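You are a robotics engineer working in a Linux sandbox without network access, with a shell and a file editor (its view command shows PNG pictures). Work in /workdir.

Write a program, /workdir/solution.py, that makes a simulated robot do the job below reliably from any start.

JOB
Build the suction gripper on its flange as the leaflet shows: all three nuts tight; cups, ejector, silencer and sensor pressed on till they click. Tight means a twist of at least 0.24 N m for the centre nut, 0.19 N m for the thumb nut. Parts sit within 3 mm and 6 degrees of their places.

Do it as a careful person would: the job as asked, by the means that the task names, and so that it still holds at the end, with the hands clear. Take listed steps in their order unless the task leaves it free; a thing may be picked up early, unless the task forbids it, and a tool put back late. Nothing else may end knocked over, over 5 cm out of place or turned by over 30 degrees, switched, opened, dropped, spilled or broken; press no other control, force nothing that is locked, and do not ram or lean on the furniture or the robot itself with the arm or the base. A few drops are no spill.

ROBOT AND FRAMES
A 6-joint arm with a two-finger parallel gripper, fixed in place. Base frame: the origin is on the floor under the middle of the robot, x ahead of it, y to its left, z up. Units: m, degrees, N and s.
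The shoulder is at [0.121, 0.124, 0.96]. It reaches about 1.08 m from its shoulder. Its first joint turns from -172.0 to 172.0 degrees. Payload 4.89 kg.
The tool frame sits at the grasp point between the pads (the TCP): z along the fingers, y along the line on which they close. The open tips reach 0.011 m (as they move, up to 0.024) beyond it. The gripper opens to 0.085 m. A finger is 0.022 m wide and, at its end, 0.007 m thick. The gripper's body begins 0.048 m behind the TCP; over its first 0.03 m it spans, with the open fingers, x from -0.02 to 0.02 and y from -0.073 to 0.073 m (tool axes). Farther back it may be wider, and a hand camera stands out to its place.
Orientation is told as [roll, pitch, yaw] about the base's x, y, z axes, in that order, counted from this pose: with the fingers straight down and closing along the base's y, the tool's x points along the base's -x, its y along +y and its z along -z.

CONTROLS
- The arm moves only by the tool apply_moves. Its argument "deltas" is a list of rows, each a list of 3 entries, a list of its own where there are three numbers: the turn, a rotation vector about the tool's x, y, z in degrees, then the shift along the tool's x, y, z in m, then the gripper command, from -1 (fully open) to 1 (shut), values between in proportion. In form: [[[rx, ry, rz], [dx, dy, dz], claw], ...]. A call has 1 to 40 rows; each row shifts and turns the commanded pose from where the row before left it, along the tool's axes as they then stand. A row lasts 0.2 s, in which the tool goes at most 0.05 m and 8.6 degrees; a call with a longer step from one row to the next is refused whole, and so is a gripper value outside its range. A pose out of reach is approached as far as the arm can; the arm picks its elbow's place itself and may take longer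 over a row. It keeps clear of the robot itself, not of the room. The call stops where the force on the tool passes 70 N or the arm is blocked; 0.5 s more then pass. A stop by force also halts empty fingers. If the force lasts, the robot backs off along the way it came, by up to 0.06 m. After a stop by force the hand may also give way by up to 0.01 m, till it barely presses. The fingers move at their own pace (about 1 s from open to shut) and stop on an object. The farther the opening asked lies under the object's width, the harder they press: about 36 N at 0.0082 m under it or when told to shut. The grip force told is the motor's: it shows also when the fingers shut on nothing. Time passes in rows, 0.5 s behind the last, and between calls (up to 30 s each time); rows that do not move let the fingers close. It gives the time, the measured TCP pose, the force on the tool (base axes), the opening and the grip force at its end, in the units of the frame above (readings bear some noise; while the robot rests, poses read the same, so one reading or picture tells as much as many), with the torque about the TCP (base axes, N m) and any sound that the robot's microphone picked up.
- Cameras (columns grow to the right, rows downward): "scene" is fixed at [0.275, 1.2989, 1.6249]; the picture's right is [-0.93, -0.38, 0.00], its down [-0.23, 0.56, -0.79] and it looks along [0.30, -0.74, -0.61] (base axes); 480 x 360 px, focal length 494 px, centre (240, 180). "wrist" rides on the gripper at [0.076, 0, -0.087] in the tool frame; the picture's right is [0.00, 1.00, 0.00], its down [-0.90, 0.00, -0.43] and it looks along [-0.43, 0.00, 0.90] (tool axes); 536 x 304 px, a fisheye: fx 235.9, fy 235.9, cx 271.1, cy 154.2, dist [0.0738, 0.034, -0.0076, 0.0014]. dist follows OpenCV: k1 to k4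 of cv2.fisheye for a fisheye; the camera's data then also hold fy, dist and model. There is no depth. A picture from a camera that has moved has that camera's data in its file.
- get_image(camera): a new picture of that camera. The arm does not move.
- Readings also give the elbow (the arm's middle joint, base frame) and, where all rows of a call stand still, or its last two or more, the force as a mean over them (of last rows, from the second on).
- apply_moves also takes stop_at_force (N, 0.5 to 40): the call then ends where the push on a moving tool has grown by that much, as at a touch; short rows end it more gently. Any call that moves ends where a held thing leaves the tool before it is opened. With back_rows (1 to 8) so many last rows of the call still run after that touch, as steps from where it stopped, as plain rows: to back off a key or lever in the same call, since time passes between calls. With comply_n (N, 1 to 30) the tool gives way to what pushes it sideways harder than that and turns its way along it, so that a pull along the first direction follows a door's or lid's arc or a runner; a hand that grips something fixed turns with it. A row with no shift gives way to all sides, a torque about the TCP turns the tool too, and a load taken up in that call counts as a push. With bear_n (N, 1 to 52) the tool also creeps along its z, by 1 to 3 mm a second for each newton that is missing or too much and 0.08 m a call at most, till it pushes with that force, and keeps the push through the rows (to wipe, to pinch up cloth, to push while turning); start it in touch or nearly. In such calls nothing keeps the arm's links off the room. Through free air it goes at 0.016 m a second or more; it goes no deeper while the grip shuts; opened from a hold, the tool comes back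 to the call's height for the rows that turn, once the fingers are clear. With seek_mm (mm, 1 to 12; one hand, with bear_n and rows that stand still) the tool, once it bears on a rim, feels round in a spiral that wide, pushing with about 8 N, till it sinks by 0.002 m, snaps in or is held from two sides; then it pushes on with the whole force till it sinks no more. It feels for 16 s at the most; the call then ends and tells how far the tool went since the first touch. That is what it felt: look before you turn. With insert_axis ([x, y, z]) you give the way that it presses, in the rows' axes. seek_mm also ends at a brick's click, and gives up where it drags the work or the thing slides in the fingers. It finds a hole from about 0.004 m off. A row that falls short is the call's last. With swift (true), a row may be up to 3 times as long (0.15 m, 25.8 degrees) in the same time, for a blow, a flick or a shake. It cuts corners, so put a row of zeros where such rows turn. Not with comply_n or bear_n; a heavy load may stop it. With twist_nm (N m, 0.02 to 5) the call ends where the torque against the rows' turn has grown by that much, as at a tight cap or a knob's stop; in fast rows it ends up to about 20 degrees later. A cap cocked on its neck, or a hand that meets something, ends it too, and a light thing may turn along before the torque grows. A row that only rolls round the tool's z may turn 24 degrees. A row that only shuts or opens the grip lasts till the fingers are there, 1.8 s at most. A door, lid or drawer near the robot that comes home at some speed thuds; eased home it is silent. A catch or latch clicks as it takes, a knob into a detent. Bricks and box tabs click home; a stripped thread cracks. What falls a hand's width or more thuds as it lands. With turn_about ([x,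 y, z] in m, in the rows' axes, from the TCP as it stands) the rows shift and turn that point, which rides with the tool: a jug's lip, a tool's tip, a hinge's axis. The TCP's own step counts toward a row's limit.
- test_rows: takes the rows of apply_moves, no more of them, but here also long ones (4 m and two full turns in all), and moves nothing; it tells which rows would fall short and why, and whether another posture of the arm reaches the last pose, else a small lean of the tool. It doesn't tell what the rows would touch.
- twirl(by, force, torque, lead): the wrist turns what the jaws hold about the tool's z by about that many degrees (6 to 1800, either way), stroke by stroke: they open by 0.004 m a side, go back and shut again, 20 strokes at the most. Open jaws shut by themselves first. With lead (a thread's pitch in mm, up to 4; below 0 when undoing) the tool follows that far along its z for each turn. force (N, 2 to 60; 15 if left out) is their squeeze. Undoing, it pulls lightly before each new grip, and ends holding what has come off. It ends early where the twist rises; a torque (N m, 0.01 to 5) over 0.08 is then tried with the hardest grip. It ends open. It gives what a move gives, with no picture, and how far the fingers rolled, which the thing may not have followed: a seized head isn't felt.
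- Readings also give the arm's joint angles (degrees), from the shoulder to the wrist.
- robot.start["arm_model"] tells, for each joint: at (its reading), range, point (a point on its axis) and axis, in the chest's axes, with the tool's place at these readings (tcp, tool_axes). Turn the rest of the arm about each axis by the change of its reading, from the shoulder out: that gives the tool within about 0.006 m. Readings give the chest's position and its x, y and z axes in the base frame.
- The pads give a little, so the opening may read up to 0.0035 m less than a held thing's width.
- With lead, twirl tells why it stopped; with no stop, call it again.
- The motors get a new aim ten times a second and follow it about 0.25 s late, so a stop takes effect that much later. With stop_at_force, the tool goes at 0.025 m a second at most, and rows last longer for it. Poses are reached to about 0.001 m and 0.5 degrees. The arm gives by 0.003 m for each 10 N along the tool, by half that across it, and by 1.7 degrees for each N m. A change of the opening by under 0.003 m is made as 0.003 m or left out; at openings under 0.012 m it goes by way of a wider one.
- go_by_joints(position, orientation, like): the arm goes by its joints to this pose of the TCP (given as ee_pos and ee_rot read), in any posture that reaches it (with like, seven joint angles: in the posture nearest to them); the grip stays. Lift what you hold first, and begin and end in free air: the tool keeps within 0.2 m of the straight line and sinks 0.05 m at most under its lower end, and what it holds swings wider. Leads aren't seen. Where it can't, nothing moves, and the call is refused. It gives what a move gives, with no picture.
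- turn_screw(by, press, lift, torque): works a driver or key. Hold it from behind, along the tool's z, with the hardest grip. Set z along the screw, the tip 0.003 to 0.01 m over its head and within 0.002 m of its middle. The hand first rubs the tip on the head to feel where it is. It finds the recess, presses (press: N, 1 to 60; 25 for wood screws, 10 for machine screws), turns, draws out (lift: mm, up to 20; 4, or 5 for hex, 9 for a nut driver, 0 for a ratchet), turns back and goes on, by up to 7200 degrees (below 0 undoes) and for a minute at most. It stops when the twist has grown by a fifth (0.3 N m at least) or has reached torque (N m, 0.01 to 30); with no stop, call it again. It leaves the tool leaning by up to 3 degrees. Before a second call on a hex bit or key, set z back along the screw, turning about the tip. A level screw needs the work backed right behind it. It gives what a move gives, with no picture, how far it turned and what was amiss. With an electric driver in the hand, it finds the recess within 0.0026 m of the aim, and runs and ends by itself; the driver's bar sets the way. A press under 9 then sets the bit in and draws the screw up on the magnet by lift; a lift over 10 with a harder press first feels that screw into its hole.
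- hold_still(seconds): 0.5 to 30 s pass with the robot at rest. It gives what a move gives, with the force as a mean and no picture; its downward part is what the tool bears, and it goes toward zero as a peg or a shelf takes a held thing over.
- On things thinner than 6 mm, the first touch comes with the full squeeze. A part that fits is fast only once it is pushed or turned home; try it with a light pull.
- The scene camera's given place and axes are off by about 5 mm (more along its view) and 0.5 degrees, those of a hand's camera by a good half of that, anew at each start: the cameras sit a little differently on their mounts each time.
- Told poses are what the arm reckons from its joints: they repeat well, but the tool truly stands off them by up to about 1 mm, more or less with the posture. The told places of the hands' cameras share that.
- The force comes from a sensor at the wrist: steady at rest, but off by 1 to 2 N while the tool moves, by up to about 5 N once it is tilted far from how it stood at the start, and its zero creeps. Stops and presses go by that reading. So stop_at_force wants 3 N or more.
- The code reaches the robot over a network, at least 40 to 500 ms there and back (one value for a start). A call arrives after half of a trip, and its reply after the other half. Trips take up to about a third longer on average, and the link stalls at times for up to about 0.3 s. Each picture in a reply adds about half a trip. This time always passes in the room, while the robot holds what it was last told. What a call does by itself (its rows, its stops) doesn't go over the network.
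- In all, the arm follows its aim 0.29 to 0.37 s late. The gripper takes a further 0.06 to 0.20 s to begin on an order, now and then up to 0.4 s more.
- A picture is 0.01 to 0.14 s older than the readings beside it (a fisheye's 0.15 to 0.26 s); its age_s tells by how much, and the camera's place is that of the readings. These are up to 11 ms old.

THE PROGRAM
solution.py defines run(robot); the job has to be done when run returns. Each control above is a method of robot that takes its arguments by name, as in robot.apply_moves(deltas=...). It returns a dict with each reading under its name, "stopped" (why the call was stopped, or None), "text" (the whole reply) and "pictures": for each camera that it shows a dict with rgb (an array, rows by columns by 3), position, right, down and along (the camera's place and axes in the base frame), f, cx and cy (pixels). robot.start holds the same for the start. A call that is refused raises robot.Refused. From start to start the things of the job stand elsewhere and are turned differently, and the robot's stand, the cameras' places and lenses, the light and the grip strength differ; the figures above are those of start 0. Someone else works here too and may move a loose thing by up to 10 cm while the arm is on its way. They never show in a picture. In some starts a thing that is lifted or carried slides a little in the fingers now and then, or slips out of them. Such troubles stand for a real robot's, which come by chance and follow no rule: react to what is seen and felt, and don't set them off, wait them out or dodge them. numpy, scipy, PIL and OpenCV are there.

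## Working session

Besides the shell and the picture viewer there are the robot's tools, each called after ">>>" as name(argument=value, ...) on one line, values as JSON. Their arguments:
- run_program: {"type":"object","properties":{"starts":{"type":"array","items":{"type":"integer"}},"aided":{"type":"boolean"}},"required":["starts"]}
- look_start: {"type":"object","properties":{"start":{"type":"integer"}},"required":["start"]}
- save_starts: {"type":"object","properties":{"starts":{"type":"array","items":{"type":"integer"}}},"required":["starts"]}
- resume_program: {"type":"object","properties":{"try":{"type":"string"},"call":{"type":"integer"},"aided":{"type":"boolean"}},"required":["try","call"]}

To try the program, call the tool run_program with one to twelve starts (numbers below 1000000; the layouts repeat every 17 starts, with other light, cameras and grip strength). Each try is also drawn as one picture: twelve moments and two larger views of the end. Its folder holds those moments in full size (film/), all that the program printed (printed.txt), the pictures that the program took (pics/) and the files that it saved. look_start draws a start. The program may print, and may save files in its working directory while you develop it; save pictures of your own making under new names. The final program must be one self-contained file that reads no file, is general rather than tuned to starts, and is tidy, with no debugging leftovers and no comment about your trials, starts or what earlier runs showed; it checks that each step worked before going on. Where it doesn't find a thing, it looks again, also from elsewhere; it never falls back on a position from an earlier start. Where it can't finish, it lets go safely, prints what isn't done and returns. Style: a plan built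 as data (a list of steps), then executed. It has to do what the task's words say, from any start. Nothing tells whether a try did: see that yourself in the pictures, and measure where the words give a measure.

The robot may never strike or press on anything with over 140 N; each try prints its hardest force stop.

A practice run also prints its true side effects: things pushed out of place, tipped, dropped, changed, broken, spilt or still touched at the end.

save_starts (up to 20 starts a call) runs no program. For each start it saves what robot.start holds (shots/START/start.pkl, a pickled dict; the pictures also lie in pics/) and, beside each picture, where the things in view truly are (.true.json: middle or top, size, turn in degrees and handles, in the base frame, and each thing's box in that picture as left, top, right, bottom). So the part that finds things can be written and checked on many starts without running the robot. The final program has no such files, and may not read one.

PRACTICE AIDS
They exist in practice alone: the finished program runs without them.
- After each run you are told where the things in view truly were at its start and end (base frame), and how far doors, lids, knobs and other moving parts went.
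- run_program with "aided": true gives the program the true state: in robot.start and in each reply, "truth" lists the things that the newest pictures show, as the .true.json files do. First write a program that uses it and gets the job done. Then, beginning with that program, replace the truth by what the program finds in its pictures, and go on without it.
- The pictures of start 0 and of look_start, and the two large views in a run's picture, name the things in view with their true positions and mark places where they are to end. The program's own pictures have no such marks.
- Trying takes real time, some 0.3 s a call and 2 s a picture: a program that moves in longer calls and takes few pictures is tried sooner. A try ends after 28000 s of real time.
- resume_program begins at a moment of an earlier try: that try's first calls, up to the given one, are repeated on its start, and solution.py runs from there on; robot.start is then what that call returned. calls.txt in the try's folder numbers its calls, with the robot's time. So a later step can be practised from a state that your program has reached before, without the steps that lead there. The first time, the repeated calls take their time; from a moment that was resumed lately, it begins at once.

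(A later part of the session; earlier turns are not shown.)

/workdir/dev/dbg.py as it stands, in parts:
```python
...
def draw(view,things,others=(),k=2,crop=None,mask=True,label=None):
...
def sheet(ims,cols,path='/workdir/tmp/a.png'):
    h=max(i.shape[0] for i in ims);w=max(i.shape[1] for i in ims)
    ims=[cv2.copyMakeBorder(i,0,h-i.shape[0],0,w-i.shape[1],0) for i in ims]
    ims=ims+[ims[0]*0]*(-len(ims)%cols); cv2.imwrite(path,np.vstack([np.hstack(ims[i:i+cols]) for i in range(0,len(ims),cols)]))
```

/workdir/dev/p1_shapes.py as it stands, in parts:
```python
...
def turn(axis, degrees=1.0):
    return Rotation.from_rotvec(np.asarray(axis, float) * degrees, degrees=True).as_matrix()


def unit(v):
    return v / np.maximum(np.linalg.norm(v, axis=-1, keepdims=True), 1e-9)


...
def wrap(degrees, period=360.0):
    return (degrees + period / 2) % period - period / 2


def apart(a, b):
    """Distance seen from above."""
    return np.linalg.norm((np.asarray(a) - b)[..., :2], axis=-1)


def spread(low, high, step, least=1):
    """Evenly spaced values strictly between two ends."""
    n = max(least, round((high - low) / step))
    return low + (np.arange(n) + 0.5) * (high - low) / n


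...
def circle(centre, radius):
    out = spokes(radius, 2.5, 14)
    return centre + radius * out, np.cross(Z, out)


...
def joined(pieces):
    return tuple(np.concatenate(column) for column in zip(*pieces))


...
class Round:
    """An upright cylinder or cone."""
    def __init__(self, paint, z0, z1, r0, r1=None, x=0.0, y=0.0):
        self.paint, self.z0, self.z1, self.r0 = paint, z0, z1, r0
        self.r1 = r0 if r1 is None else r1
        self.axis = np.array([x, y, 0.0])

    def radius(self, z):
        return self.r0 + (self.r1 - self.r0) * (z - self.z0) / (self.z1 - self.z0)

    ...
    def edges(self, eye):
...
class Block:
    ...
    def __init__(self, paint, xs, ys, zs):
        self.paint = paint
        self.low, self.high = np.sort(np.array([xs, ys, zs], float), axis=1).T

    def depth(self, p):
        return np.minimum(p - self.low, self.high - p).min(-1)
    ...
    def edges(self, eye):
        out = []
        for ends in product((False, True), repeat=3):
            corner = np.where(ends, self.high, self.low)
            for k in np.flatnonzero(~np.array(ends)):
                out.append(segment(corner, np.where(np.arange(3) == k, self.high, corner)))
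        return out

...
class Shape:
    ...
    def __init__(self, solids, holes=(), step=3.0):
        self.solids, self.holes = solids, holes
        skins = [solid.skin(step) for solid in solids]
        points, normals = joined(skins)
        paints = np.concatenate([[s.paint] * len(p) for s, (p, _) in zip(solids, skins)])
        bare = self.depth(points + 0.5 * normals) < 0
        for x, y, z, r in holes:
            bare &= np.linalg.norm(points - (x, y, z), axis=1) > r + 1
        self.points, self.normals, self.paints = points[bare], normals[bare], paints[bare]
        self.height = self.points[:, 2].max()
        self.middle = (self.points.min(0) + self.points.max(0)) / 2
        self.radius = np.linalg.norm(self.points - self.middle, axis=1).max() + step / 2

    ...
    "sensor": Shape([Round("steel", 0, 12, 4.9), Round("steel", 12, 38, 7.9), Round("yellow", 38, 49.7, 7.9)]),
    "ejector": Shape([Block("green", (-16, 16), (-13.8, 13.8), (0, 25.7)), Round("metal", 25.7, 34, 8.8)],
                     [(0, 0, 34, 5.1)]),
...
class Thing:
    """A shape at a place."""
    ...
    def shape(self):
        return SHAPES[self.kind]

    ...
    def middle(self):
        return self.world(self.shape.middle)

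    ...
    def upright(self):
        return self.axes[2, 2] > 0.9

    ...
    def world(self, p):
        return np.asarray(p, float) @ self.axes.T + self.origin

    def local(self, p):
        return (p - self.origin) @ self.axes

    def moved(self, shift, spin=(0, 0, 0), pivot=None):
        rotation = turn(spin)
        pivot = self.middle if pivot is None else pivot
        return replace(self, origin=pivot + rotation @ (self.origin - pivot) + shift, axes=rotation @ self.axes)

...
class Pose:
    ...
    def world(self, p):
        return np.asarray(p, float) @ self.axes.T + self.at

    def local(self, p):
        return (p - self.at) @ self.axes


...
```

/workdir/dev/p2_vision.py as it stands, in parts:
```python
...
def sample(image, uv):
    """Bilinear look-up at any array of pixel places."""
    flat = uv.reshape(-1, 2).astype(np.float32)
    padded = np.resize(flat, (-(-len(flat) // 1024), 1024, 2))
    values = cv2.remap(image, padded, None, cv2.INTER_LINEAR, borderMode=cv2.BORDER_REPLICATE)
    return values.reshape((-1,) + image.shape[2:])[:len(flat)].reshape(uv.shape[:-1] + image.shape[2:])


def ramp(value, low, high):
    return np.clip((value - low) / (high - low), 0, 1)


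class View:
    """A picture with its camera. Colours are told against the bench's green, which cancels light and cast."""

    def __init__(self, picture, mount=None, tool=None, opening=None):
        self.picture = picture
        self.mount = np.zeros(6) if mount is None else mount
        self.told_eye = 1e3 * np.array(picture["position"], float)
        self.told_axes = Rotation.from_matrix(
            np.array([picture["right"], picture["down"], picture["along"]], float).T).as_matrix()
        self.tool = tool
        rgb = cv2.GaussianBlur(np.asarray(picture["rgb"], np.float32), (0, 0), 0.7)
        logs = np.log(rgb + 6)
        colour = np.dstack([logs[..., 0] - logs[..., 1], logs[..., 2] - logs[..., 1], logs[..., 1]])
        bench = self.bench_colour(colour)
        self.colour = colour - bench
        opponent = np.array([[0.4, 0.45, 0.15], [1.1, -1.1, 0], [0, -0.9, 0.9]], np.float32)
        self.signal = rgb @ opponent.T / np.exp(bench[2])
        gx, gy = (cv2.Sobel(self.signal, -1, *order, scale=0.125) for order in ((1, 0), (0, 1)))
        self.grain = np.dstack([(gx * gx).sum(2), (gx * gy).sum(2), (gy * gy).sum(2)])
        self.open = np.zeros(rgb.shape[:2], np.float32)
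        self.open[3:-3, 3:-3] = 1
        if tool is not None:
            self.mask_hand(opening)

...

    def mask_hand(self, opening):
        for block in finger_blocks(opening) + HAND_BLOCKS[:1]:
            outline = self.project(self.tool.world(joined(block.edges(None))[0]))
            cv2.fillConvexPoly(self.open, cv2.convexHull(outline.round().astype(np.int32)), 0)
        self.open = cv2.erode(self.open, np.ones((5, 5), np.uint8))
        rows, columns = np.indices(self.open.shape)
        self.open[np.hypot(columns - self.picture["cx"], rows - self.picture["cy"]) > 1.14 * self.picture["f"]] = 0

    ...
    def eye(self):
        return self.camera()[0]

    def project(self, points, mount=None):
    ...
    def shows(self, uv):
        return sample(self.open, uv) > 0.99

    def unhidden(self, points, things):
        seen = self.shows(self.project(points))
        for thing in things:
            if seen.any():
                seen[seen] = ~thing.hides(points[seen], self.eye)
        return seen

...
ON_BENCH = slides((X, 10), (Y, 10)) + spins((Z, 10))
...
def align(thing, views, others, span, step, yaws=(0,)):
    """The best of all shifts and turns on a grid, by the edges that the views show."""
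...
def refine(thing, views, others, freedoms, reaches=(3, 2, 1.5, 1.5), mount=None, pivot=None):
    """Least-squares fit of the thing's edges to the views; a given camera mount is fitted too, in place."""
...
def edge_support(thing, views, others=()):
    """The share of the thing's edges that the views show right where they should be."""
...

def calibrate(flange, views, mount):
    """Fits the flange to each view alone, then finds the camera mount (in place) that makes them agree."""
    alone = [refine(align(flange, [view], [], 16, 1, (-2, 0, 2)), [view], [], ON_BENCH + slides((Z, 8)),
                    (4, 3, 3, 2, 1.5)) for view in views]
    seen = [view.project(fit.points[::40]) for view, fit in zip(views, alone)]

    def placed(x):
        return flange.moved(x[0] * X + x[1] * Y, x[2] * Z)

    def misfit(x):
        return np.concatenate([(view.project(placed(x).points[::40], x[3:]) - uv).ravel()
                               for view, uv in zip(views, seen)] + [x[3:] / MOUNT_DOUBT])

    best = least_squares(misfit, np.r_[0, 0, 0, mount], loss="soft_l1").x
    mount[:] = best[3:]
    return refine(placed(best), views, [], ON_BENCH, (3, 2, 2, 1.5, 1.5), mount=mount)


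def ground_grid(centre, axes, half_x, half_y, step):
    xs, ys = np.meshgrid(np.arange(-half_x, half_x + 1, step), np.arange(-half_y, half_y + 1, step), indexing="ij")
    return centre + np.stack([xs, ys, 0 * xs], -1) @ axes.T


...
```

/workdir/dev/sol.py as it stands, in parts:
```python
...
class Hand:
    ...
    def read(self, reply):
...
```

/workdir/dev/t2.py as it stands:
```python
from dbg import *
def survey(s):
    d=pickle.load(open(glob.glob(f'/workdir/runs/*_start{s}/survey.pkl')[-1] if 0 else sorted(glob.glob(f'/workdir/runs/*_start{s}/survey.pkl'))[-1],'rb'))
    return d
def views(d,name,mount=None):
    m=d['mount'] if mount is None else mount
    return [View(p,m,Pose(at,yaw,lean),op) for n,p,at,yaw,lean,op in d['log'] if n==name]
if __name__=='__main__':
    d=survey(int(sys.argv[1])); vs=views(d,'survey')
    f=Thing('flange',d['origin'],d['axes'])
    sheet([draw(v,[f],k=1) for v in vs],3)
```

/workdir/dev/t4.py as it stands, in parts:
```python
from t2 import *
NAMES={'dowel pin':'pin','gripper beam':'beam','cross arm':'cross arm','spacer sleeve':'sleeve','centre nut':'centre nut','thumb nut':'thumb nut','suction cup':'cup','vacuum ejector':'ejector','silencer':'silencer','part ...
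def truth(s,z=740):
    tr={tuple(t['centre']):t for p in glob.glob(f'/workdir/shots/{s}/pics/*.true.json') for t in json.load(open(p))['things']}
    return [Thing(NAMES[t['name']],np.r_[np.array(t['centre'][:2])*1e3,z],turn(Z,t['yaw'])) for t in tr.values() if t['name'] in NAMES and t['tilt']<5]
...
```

View /workdir/tmp/a.png

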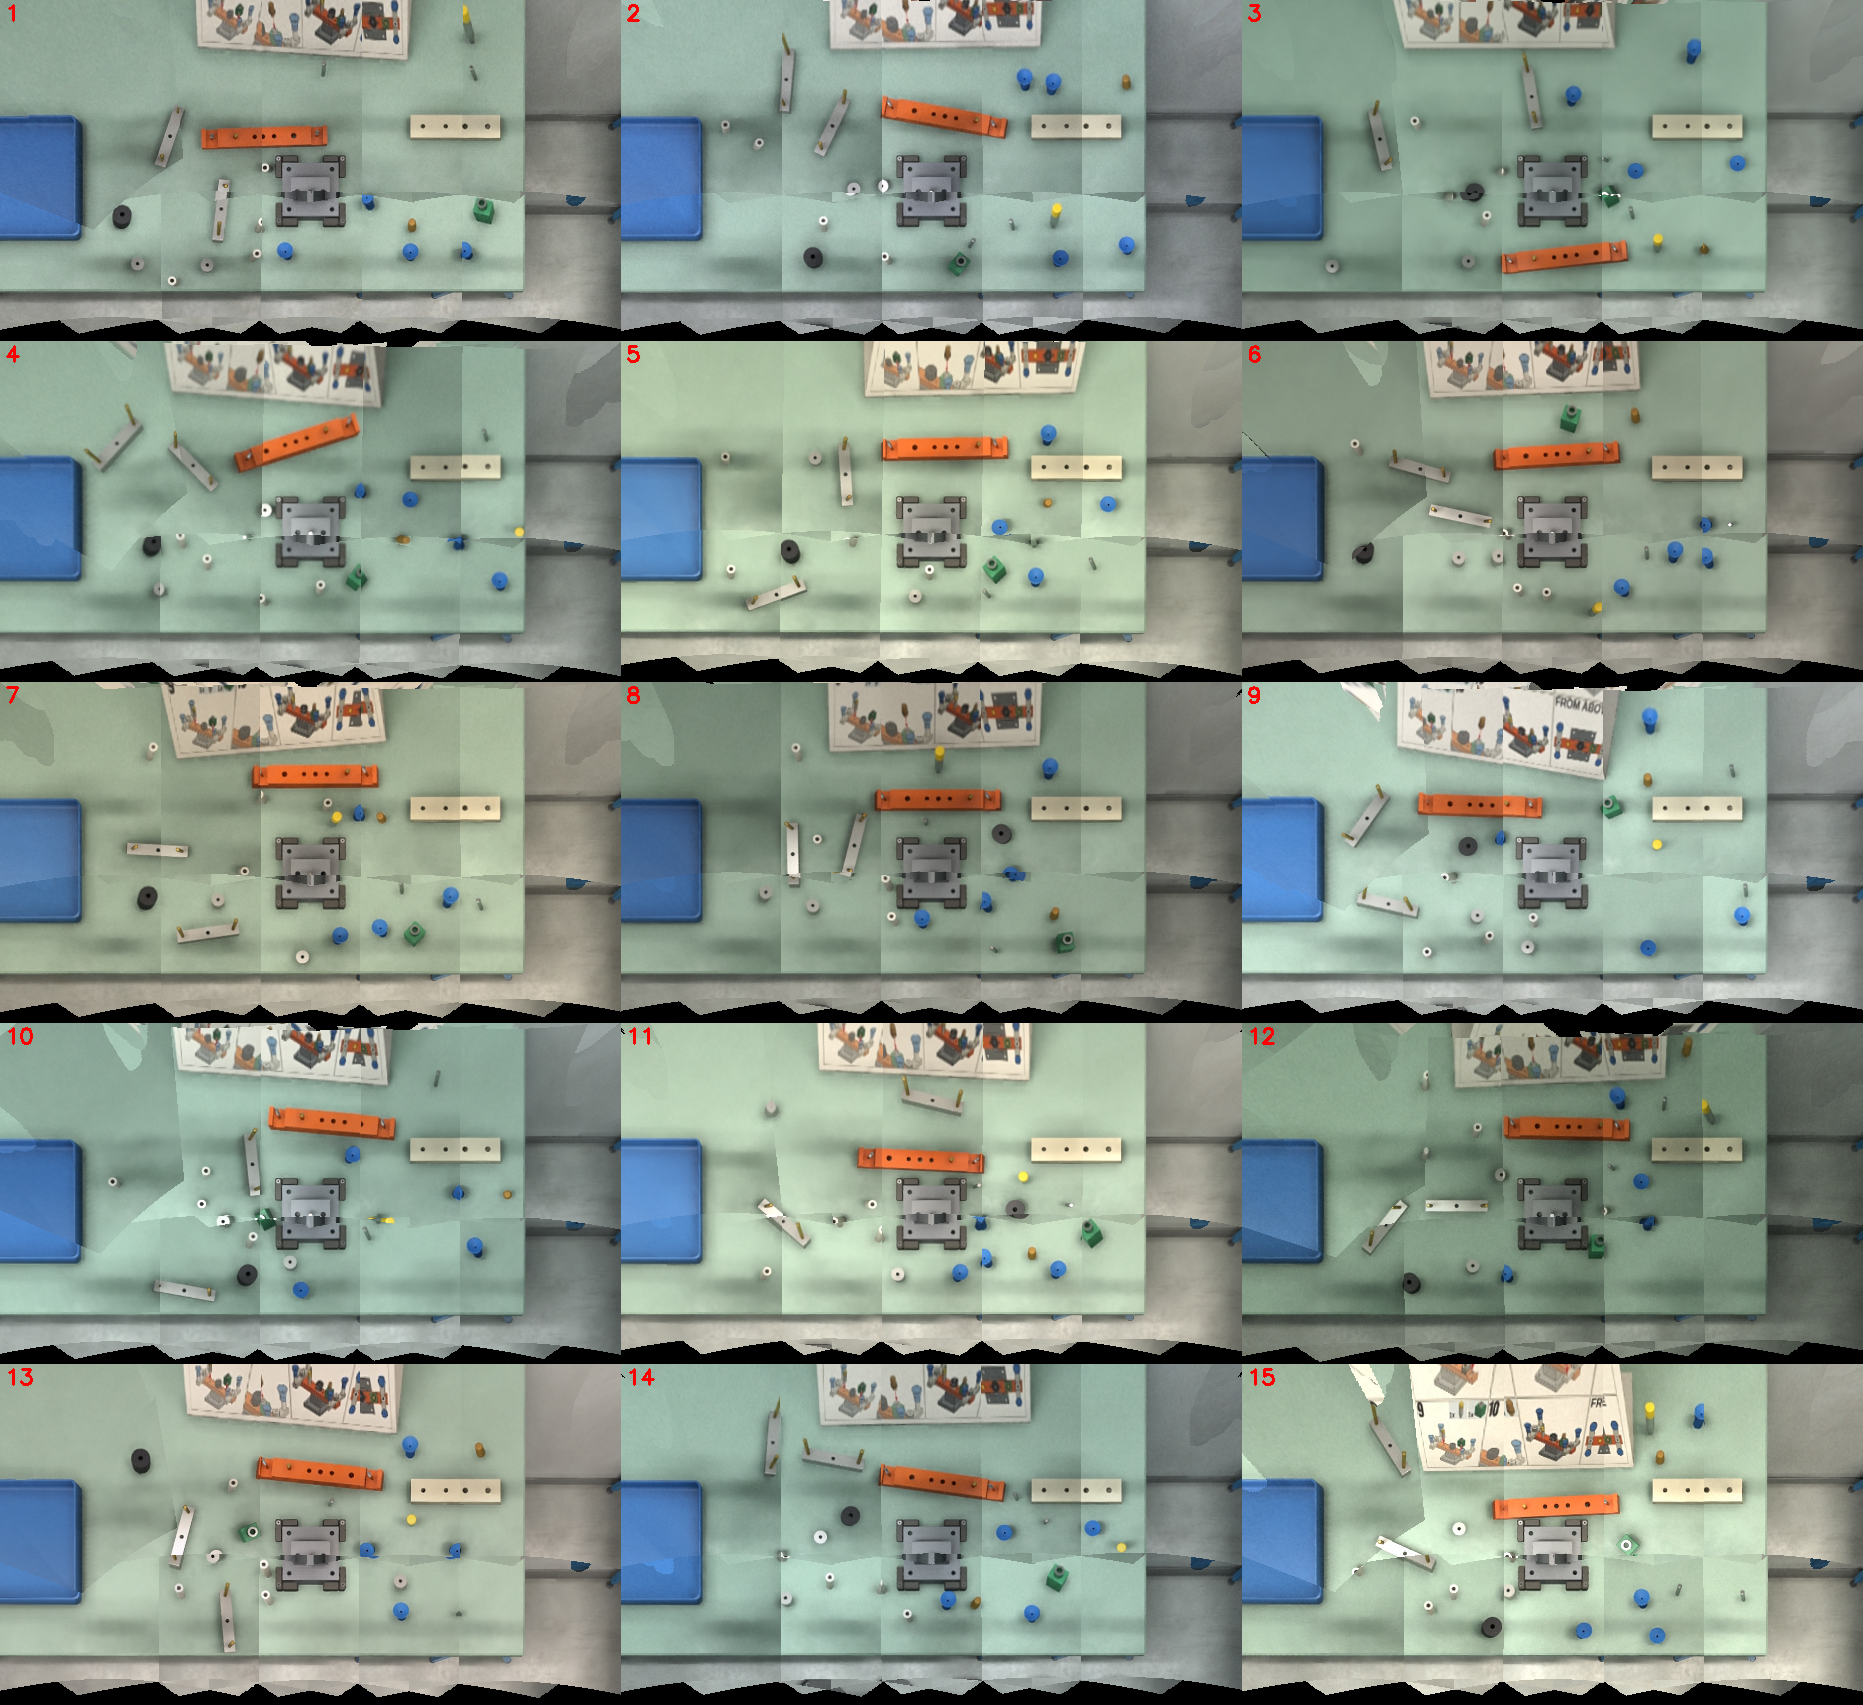

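```bash
cd /workdir/dev; cat > t6.py <<'E'
from t4 import *
d=survey(0); vs=views(d,'survey')
v=vs[6]; print('yellow',v.colour[667-608,235], v.colour[668-608,237],'sensor body',v.colour[690-608,234],v.colour[690-608,230],'holder',v.colour[708-608,160],v.colour[735-608,230], 'floor',v.colour[100,50])
ims=[]
for s,i in ((0,6),(12,6),(9,3),(4,3)):
    v=views(survey(s),'survey')[i]; L=v.colour[...,2]
    bg=cv2.morphologyEx(L,cv2.MORPH_CLOSE,cv2.getStructuringElement(cv2.MORPH_ELLIPSE,(25,25)))
    g=np.clip(L*60+150,0,255).astype(np.uint8); bg2=(cv2.medianBlur(g,41).astype(np.float32)-150)/60
    ch=np.hypot(v.colour[...,0],v.colour[...,1])
    ims+=[draw(v,[],k=1,mask=False),cv2.cvtColor(np.clip(ch*2000,0,255).astype(np.uint8),8),cv2.cvtColor(np.clip(abs(L-bg2)*700,0,255).astype(np.uint8),8)]
sheet(ims,3)
E
python t6.py
```

```text
yellow [ 0.25925565 -0.8263819   0.13538694] [ 0.2640245  -1.0149672   0.10609341] sensor body [ 0.12796807  0.0796535  -0.3152356 ] [ 0.1134584   0.07416129 -0.26003408] holder [ 0.16232371 -0.04759955  0.15600872] [ 0.16645646 -0.04256415 -0.02491283] floor [ 0.08488536  0.06229806 -0.81343794]
```

View /workdir/tmp/a.png

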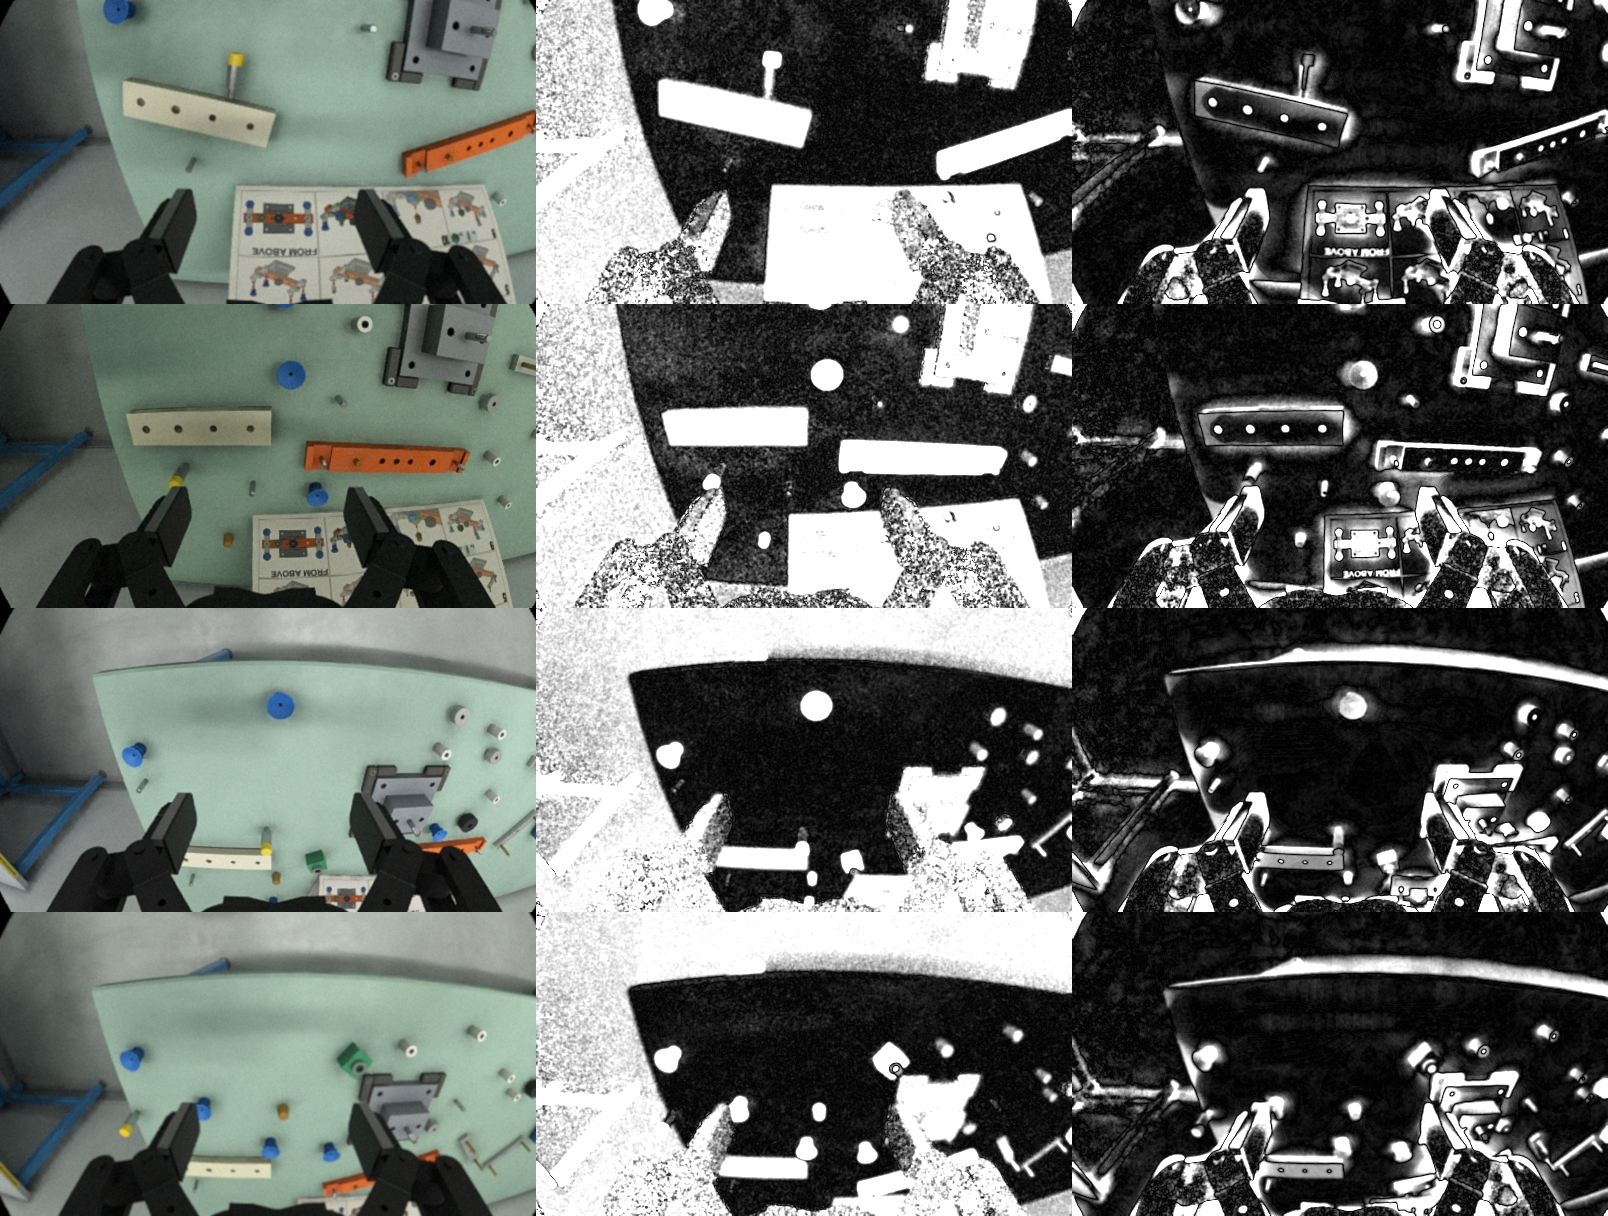

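```bash
cd /workdir/dev; python - <<'E'
s=open('p2_vision.py').read()
s=s.replace('''class View:
''','''# Per paint: log red/green and log blue/green against the bench, the tolerance, and the range of log brightness.
PAINTS = {"orange": (0.82, -0.52, 0.35, -2.0, 1.0), "blue": (-0.44, 0.54, 0.35, -2.0, 1.0),
          "green": (-0.47, -0.22, 0.25, -2.0, 1.0), "brown": (0.29, -0.47, 0.22, -1.4, 0.0),
          "yellow": (0.26, -0.9, 0.45, -0.5, 1.0), "brass": (0.4, -0.5, 0.6, -2.0, 1.0),
          "black": (0.07, 0.07, 0.17, -3.0, -0.45), "grey": (0.11, 0.11, 0.12, -2.0, 1.0),
          "metal": (0.11, 0.05, 0.12, -0.8, 1.0), "steel": (0.04, 0.04, 0.2, -1.1, 1.0)}


class View:
''')
s=s.replace('''        self.tool = tool
''','''        self.tool, self.painted = tool, {}
''')
s=s.replace('''        opponent =''','''        self.foreign = self.unlike_bench()
        opponent =''')
s=s.replace('''    def mask_hand(''','''    def unlike_bench(self):
        """From 0 to 1 per pixel. Polished steel mirrors the bench's green and shows by its darkness alone."""
        tinted, level = ramp(np.hypot(*self.colour[..., :2].T).T, 0.04, 0.08), self.colour[..., 2]
        foreign = tinted
        for _ in range(2):
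            total, weight = (cv2.GaussianBlur(image * (1.001 - foreign), (0, 0), 9) for image in (level, 1))
            foreign = np.maximum(tinted, ramp(abs(level - total / weight), 0.12, 0.25))
        return foreign

    def paint(self, name):
        """From 0 to 1 per pixel: how much it looks like that paint."""
        if name not in self.painted:
            red, blue, tolerance, darkest, brightest = PAINTS[name]
            level = self.colour[..., 2]
            off = np.hypot(self.colour[..., 0] - red, self.colour[..., 1] - blue)
            self.painted[name] = (ramp(off, 1.2 * tolerance, 0.7 * tolerance) * self.foreign
                                  * ramp(np.minimum(level - darkest, brightest - level), -0.1, 0.1))
        return self.painted[name]

    def covered(self, things, margin=3):
        """1 in the pixels that these things take up."""
        mask = np.zeros_like(self.open)
        for thing in things:
            for solid in thing.shape.solids:
                points = thing.world(solid.hull)
                points = points[(points - self.eye) @ self.told_axes[:, 2] > 1]
                if len(points):
                    cv2.fillConvexPoly(mask, cv2.convexHull(self.project(points).round().astype(np.int32)), 1)
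        return cv2.dilate(mask, np.ones((2 * margin + 1,) * 2, np.uint8))

    def mask_hand(''')
s=s.replace("self.tool.world(joined(block.edges(None))[0])","self.tool.world(block.hull)")
s=s.replace('''def calibrate(''','''def paint_support(thing, views, others=()):
    """The share of the thing's visible skin that has the right colour."""
    hits, count = 0.0, 3
    keep = slice(None, None, 1 + len(thing.shape.points) // 300)
    normals, paints = thing.shape.normals[keep] @ thing.axes.T, thing.shape.paints[keep]
    points = thing.points[keep] + 0.3 * normals
    for view in views:
        seen = (unit(view.eye - points) * normals).sum(1) > 0.3
        seen[seen] = view.unhidden(points[seen], [thing, *others])
        for name in set(paints[seen]):
            hits += sample(view.paint(name), view.project(points[seen & (paints == name)])).sum()
        count += seen.sum()
    return hits / count


def support(thing, views, others=()):
    return edge_support(thing, views, others) * paint_support(thing, views, others)


def calibrate(''')
open('p2_vision.py','w').write(s)
s=open('p1_shapes.py').read()
s=s.replace('''        self.axis = np.array([x, y, 0.0])
''','''        self.axis = np.array([x, y, 0.0])
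        self.hull = np.concatenate([circle(self.axis + z * Z, self.radius(z))[0] for z in (z0, z1)])
''')
s=s.replace('''        self.low, self.high = np.sort(np.array([xs, ys, zs], float), axis=1).T
''','''        self.low, self.high = np.sort(np.array([xs, ys, zs], float), axis=1).T
        self.hull = joined(self.edges(None))[0]
''')
s=s.replace('''        self.height = self.points[:, 2].max()
''','''        self.hull = np.concatenate([solid.hull for solid in solids])
        self.round = all(isinstance(solid, Round) for solid in solids)
        self.height = self.hull[:, 2].max()
''')
open('p1_shapes.py','w').write(s)
E
cat > p3_find.py <<'E'


# ------------------------------------------------------------ finding parts

def tipped(axis, *angles):
    return [turn(axis, angle) for angle in angles]


@dataclass(frozen=True)
class Sort:
    """How a kind of part is told in pictures, and the ways in which it can rest besides upright."""
    paint: str
    fallen: list
    period: float = 360.0


SORTS = {
    "beam": Sort("orange", tipped(X, 90, -90, 180)),
    "cross arm": Sort("metal", tipped(Y, 90, 167, 180), period=180),
    "centre nut": Sort("black", tipped(Y, 90, 180)),
    "ejector": Sort("green", tipped(Y, 90, 180) + tipped(X, 90), period=180),
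    "cup": Sort("blue", tipped(Y, 77.5, 180)),
    "thumb nut": Sort("metal", tipped(Y, 90, 180)),
    "sensor": Sort("yellow", tipped(Y, 90, 180)),
    "silencer": Sort("brown", tipped(Y, 97, 180)),
    "sleeve": Sort("metal", tipped(Y, 90)),
    "pin": Sort("steel", tipped(Y, 90)),
}
PLAUSIBLE = 0.42


def resting(kind, axes, level):
    """The part with these axes on the bench, its middle over the origin."""
    thing = Thing(kind, np.zeros(3), axes)
    return thing.moved(np.r_[-thing.middle[:2], level - thing.world(thing.shape.hull)[:, 2].min()])


def overlap(a, b):
    if np.linalg.norm(a.middle - b.middle) > a.shape.radius + b.shape.radius:
        return False
    small, large = sorted((a, b), key=lambda thing: thing.shape.radius)
    return large.shape.depth(large.local(np.vstack([small.points, small.middle]))).max() > 1.2


def showing(views, point, most=3):
    """The nearest views that show this point."""
    near = [view for view in views if view.shows(view.project(point[None]))[0]]
    return sorted(near, key=lambda view: np.linalg.norm(view.eye - point))[:most]


def around(things, thing, margin=60):
    return [other for other in things if other is not thing
            and apart(other.middle, thing.middle) < other.shape.radius + thing.shape.radius + margin]


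class Search:
    """Looks for parts in a patch of the bench; things that are known already are blanked out of the views."""
    STEP = 2.5

    def __init__(self, views, known, centre, axes, half_x, half_y):
        self.views, self.known, self.axes, self.level = views, list(known), axes, centre[2]
        self.grid = ground_grid(centre, axes, half_x, half_y, self.STEP)
        self.bare = [view.open * (1 - view.covered(known, 1)) for view in views]
        self.layers = {}

    def layer(self, paint, height):
        """How well the views agree that this paint is at this height over each cell."""
        if (paint, height) not in self.layers:
            total, weight, points = 0.0, 0.02, self.grid + height * Z
            for view, bare in zip(self.views, self.bare):
                seen, match = np.moveaxis(sample(np.dstack([bare, view.paint(paint)]), view.project(points)), -1, 0)
                seen = seen * ramp(apart(points, view.eye), 420, 150)
                total, weight = total + seen * match, weight + seen
            self.layers[paint, height] = ((total / weight) ** 2).astype(np.float32)
        return self.layers[paint, height]

    def stencil(self, thing, solids, height):
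        """The solids' section at this height, less a band round it."""
        half = self.STEP * np.ceil(thing.shape.radius / self.STEP + 4)
        cells = thing.local(ground_grid((self.level + height) * Z, self.axes, half, half, self.STEP))
        depth = np.max([solid.depth(cells) for solid in solids], axis=0)
        inside = depth > -0.5
        band = ndimage.binary_dilation(inside, iterations=4) & ~ndimage.binary_dilation(inside)
        return (inside / max(inside.sum(), 1) - 0.7 * band / max(band.sum(), 1)).astype(np.float32)

    def seeds(self, kind, axes, most):
        """Rough places of the part resting with these axes, with the range of its turn that is left open."""
        sort, model = SORTS[kind], resting(kind, axes, self.level)
        solids = [solid for solid in model.shape.solids if solid.paint == sort.paint]
        height = 2 * round((model.world(np.concatenate([s.hull for s in solids]))[:, 2].mean() - self.level) / 2)
        spun = model.shape.round and abs(axes[2, 2]) > 0.9
        step = 360.0 if spun else min(15.0, 600 / model.shape.radius)
        turned = [model.moved(0, yaw * Z) for yaw in spread(0, sort.period if model.upright else 360, step)]
        scores = np.array([cv2.filter2D(self.layer(sort.paint, height), -1, self.stencil(thing, solids, height),
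                                        borderType=cv2.BORDER_CONSTANT) for thing in turned])
        best = scores.max(0)
        peaks = np.argwhere((best == ndimage.maximum_filter(best, 7)) & (best > 0.15))
        for i, j in sorted(peaks, key=lambda cell: -best[tuple(cell)])[:most]:
            seed = turned[scores[:, i, j].argmax()].moved(self.grid[i, j] * (1, 1, 0))
            ends = (0,) if spun or (model.upright and sort.period < 360) else (0, 180)
            for end in ends:
                yield seed.moved(0, end * Z), (0,) if spun else np.linspace(-step, step, 7)

    def fitted(self, seed, yaws):
        views, others = showing(self.views, seed.middle), around(self.known, seed)
        thing = refine(align(seed, views, others, 6, 1.5, yaws), views, others, ON_BENCH)
        return support(thing, views, others), thing

    def find(self, wanted, upright=True):
        """The best-supported parts that do not overlap, at most as many of each kind as wanted."""
        fits = [self.fitted(*seed) for kind, count in wanted.items() if count > 0
                for axes in [np.eye(3)] * upright or SORTS[kind].fallen
                for seed in self.seeds(kind, axes, 2 * count + 4)]
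        found = []
        for score, thing in sorted(fits, key=lambda fit: -fit[0] * fit[1].shape.radius ** 0.1):
            if (score > PLAUSIBLE and sum(other.kind == thing.kind for other in found) < wanted[thing.kind]
                    and not any(overlap(thing, other) for other in self.known + found)):
                found.append(thing)
                thing.score = score
        self.fits = fits
        return found
E
cat > t7.py <<'E'
from t4 import *
from collections import Counter
W=Counter({'pin':2,'beam':1,'centre nut':1,'cross arm':2,'thumb nut':2,'sleeve':4,'cup':4,'sensor':1,'ejector':1,'silencer':1})
for s in (map(int,sys.argv[1:]) if sys.argv[1:] else range(17)):
    d=survey(s); vs=views(d,'survey'); T=truth(s); f=Thing('flange',d['origin'],d['axes']); t0=time.time()
    known=[f,replace(f,kind='nest')]
    S=Search(vs,known,f.world([0,40,0]),f.axes,520,300); F=S.find(W)
    miss=W-Counter(t.kind for t in F)
    bad=[t.kind for t in T if not any(u.kind==t.kind and apart(u.origin,t.origin)<4 and (t.shape.round or abs(wrap(u.yaw-t.yaw,SORTS[t.kind].period))<3) for u in F)]
    rej=sorted([(round(float(sc),2),t.kind,'same' if any(overlap(t,u) for u in F) else 'other') for sc,t in S.fits if not any(u.kind==t.kind and apart(u.origin,t.origin)<4 and (t.kind!='beam' or abs(wrap(u.yaw-t.yaw))<5) for u in F)])[::-1][:3]
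    print(s,dict(miss),bad,sorted([(round(float(t.score),2),t.kind) for t in F])[:3],rej,round(time.time()-t0,1))
E
python t7.py
```

```text
0 {'sleeve': 1, 'sensor': 1} ['sleeve'] [(0.49, 'ejector'), (0.5, 'thumb nut'), (0.55, 'silencer')] [(0.6, 'beam', 'other'), (0.42, 'pin', 'same'), (0.37, 'cross arm', 'other')] 6.4
1 {} [] [(0.56, 'ejector'), (0.62, 'sleeve'), (0.66, 'cup')] [(0.77, 'beam', 'other'), (0.45, 'pin', 'same'), (0.43, 'pin', 'same')] 5.3
2 {} [] [(0.58, 'ejector'), (0.62, 'silencer'), (0.63, 'cross arm')] [(0.69, 'beam', 'other'), (0.39, 'cross arm', 'other'), (0.32, 'sleeve', 'other')] 5.0
3 {'pin': 1} ['pin'] [(0.54, 'ejector'), (0.61, 'thumb nut'), (0.62, 'sensor')] [(0.66, 'beam', 'other'), (0.37, 'cross arm', 'other'), (0.3, 'sleeve', 'other')] 4.9
4 {'sleeve': 1, 'ejector': 1} ['sleeve', 'ejector'] [(0.46, 'pin'), (0.53, 'cup'), (0.55, 'sensor')] [(0.57, 'beam', 'other'), (0.4, 'ejector', 'other'), (0.37, 'pin', 'same')] 5.0
5 {'sleeve': 2} ['sleeve', 'sleeve'] [(0.56, 'ejector'), (0.57, 'thumb nut'), (0.61, 'thumb nut')] [(0.63, 'beam', 'other'), (0.44, 'pin', 'same'), (0.39, 'pin', 'same')] 4.9
6 {} [] [(0.52, 'ejector'), (0.58, 'pin'), (0.64, 'thumb nut')] [(0.67, 'beam', 'other'), (0.53, 'pin', 'same'), (0.43, 'pin', 'same')] 4.9
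7 {} [] [(0.55, 'ejector'), (0.63, 'cup'), (0.63, 'thumb nut')] [(0.66, 'beam', 'other'), (0.63, 'pin', 'same'), (0.43, 'cross arm', 'other')] 5.0
8 {} [] [(0.57, 'ejector'), (0.57, 'pin'), (0.61, 'thumb nut')] [(0.67, 'beam', 'other'), (0.5, 'pin', 'same'), (0.44, 'pin', 'same')] 5.1
9 {'cross arm': 1, 'cup': 1} ['cross arm', 'cup'] [(0.47, 'ejector'), (0.5, 'sensor'), (0.51, 'pin')] [(0.5, 'beam', 'other'), (0.4, 'pin', 'same'), (0.4, 'cross arm', 'other')] 5.0
10 {} [] [(0.45, 'ejector'), (0.52, 'cup'), (0.53, 'thumb nut')] [(0.63, 'beam', 'other'), (0.46, 'pin', 'same'), (0.43, 'cross arm', 'other')] 5.0
11 {'pin': 1} ['pin'] [(0.54, 'ejector'), (0.63, 'cup'), (0.63, 'thumb nut')] [(0.7, 'beam', 'other'), (0.44, 'pin', 'same'), (0.42, 'cross arm', 'other')] 5.0
12 {'sleeve': 1, 'ejector': 1, 'silencer': 1} ['sleeve'] [(0.54, 'thumb nut'), (0.61, 'beam'), (0.63, 'cup')] [(0.58, 'beam', 'other'), (0.53, 'pin', 'same'), (0.45, 'pin', 'same')] 4.8
13 {} [] [(0.55, 'ejector'), (0.62, 'thumb nut'), (0.64, 'thumb nut')] [(0.68, 'beam', 'other'), (0.44, 'cross arm', 'other'), (0.39, 'pin', 'same')] 4.9
14 {'sleeve': 1} ['sleeve'] [(0.53, 'ejector'), (0.6, 'thumb nut'), (0.63, 'cross arm')] [(0.68, 'beam', 'other'), (0.45, 'pin', 'same'), (0.4, 'cross arm', 'other')] 5.1
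15 {} [] [(0.44, 'sensor'), (0.45, 'ejector'), (0.53, 'cross arm')] [(0.69, 'beam', 'other'), (0.39, 'pin', 'same'), (0.38, 'pin', 'same')] 5.8
16 {'sleeve': 1} ['sleeve'] [(0.57, 'ejector'), (0.61, 'cross arm'), (0.61, 'thumb nut')] [(0.7, 'beam', 'other'), (0.37, 'pin', 'other'), (0.33, 'sleeve', 'other')] 5.3
```

```bash
cd /workdir/dev; python - <<'E'
s=open('p3_find.py').read()
a=s.index('    def find(self')
s=s[:a]+'''    def find(self, kind, count, rests):
        """The best-supported parts of this kind that overlap nothing; they are known from then on."""
        fits = [self.fitted(*seed) for axes in rests for seed in self.seeds(kind, axes, count + 4)]
        found = []
        for score, thing in sorted(fits, key=lambda fit: -fit[0]):
            if score > PLAUSIBLE and len(found) < count and not any(overlap(thing, other) for other in self.known):
                found.append(thing)
                self.blank([thing])
                thing.score = score
        self.fits += fits
        return found
'''
s=s.replace('''        self.views, self.known, self.axes, self.level = views, list(known), axes, centre[2]
''','''        self.views, self.known, self.axes, self.level = views, [], axes, centre[2]
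''')
s=s.replace('''        self.bare = [view.open * (1 - view.covered(known, 1)) for view in views]
        self.layers = {}
''','''        self.bare = [view.open for view in views]
        self.blank(known)
        self.fits = []

    def blank(self, things):
        self.known += things
        self.bare = [bare * (1 - view.covered(things, 1)) for view, bare in zip(self.views, self.bare)]
        self.layers = {}
''')
s=s.replace('''    "thumb nut": Sort("metal", tipped(Y, 90, 180)),
    "sensor": Sort("yellow", tipped(Y, 90, 180)),
    "silencer": Sort("brown", tipped(Y, 97, 180)),
''','''    "sensor": Sort("yellow", tipped(Y, 90, 180)),
    "silencer": Sort("brown", tipped(Y, 97, 180)),
    "thumb nut": Sort("metal", tipped(Y, 90, 180)),
''')
open('p3_find.py','w').write(s)
s=open('p1_shapes.py').read()
s=s.replace('Round("metal", 25.7, 34, 8.8)','Round("brass", 25.7, 34, 8.8)')
open('p1_shapes.py','w').write(s)
s=open('p2_vision.py').read()
s=s.replace('"brass": (0.4, -0.5, 0.6, -2.0, 1.0)','"brass": (0.2, -0.3, 1.2, -2.0, 1.0)')
open('p2_vision.py','w').write(s)
s=open('t7.py').read()
s=s.replace("F=S.find(W)","F=[t for k in SORTS for t in S.find(k,W[k],[np.eye(3)])]")
s+='''    for t in T:
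        if t.kind in bad and not any(u.kind==t.kind and apart(u.origin,t.origin)<4 for u in F):
            for v in showing(vs,t.middle): ims.append(draw(v,[t],k=3,crop=(v.project(t.middle),40),label=f'{s} {t.kind} {edge_support(t,[v]):.2f} {paint_support(t,[v]):.2f}'))
if ims: sheet(ims,7)
'''
s=s.replace("for s in (map","ims=[]\nfor s in (map")
open('t7.py','w').write(s)
E
python t7.py
```

```text
0 {'sleeve': 1, 'sensor': 1} ['sleeve'] [(0.5, 'thumb nut'), (0.55, 'silencer'), (0.58, 'thumb nut')] [(0.6, 'beam', 'other'), (0.4, 'cross arm', 'other'), (0.34, 'cross arm', 'other')] 6.3
1 {} [] [(0.62, 'sleeve'), (0.65, 'ejector'), (0.66, 'cup')] [(0.77, 'beam', 'other'), (0.47, 'cross arm', 'other'), (0.34, 'thumb nut', 'other')] 5.2
2 {} [] [(0.62, 'silencer'), (0.64, 'cross arm'), (0.64, 'ejector')] [(0.69, 'beam', 'other'), (0.33, 'thumb nut', 'other'), (0.32, 'sleeve', 'other')] 5.1
3 {'pin': 1} ['pin'] [(0.61, 'thumb nut'), (0.62, 'sensor'), (0.63, 'cup')] [(0.66, 'beam', 'other'), (0.35, 'pin', 'other'), (0.34, 'thumb nut', 'other')] 5.0
4 {'sleeve': 1} ['sleeve'] [(0.46, 'pin'), (0.48, 'ejector'), (0.53, 'cup')] [(0.57, 'beam', 'other'), (0.34, 'cross arm', 'other'), (0.24, 'sleeve', 'other')] 5.7
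5 {'sleeve': 2} ['sleeve', 'sleeve'] [(0.57, 'thumb nut'), (0.61, 'thumb nut'), (0.66, 'cross arm')] [(0.63, 'beam', 'other'), (0.43, 'cross arm', 'other'), (0.38, 'pin', 'other')] 5.7
6 {} [] [(0.58, 'pin'), (0.59, 'ejector'), (0.64, 'thumb nut')] [(0.67, 'beam', 'other'), (0.46, 'cross arm', 'other'), (0.36, 'pin', 'other')] 5.5
7 {} [] [(0.63, 'cup'), (0.63, 'thumb nut'), (0.66, 'cup')] [(0.66, 'beam', 'other'), (0.47, 'cross arm', 'other'), (0.4, 'cross arm', 'other')] 6.1
8 {} [] [(0.57, 'pin'), (0.61, 'thumb nut'), (0.62, 'thumb nut')] [(0.67, 'beam', 'other'), (0.42, 'cross arm', 'other'), (0.4, 'cross arm', 'other')] 5.7
9 {'cross arm': 1, 'cup': 1} ['cross arm', 'cup'] [(0.5, 'sensor'), (0.51, 'pin'), (0.52, 'centre nut')] [(0.5, 'beam', 'other'), (0.41, 'cross arm', 'other'), (0.38, 'cross arm', 'other')] 5.3
10 {} [] [(0.52, 'cup'), (0.53, 'ejector'), (0.53, 'thumb nut')] [(0.64, 'beam', 'other'), (0.47, 'cross arm', 'other'), (0.4, 'cross arm', 'other')] 5.8
11 {'pin': 1} ['pin'] [(0.63, 'cup'), (0.63, 'thumb nut'), (0.63, 'thumb nut')] [(0.7, 'beam', 'other'), (0.46, 'cross arm', 'other'), (0.3, 'cup', 'other')] 5.8
12 {'silencer': 1} [] [(0.45, 'ejector'), (0.54, 'thumb nut'), (0.57, 'sleeve')] [(0.58, 'beam', 'other'), (0.44, 'cross arm', 'other'), (0.29, 'cup', 'other')] 5.6
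13 {} [] [(0.62, 'thumb nut'), (0.63, 'ejector'), (0.64, 'thumb nut')] [(0.68, 'beam', 'other'), (0.47, 'cross arm', 'other'), (0.34, 'sleeve', 'other')] 5.7
14 {'sleeve': 1} ['sleeve'] [(0.6, 'thumb nut'), (0.63, 'cross arm'), (0.64, 'sleeve')] [(0.68, 'beam', 'other'), (0.44, 'cross arm', 'other'), (0.32, 'cup', 'other')] 5.5
15 {} [] [(0.44, 'sensor'), (0.5, 'ejector'), (0.54, 'cross arm')] [(0.7, 'beam', 'other'), (0.36, 'cross arm', 'other'), (0.32, 'cross arm', 'other')] 5.7
16 {'sleeve': 1} ['sleeve'] [(0.61, 'cross arm'), (0.61, 'thumb nut'), (0.63, 'silencer')] [(0.7, 'beam', 'other'), (0.37, 'pin', 'other'), (0.33, 'sleeve', 'other')] 5.0
```

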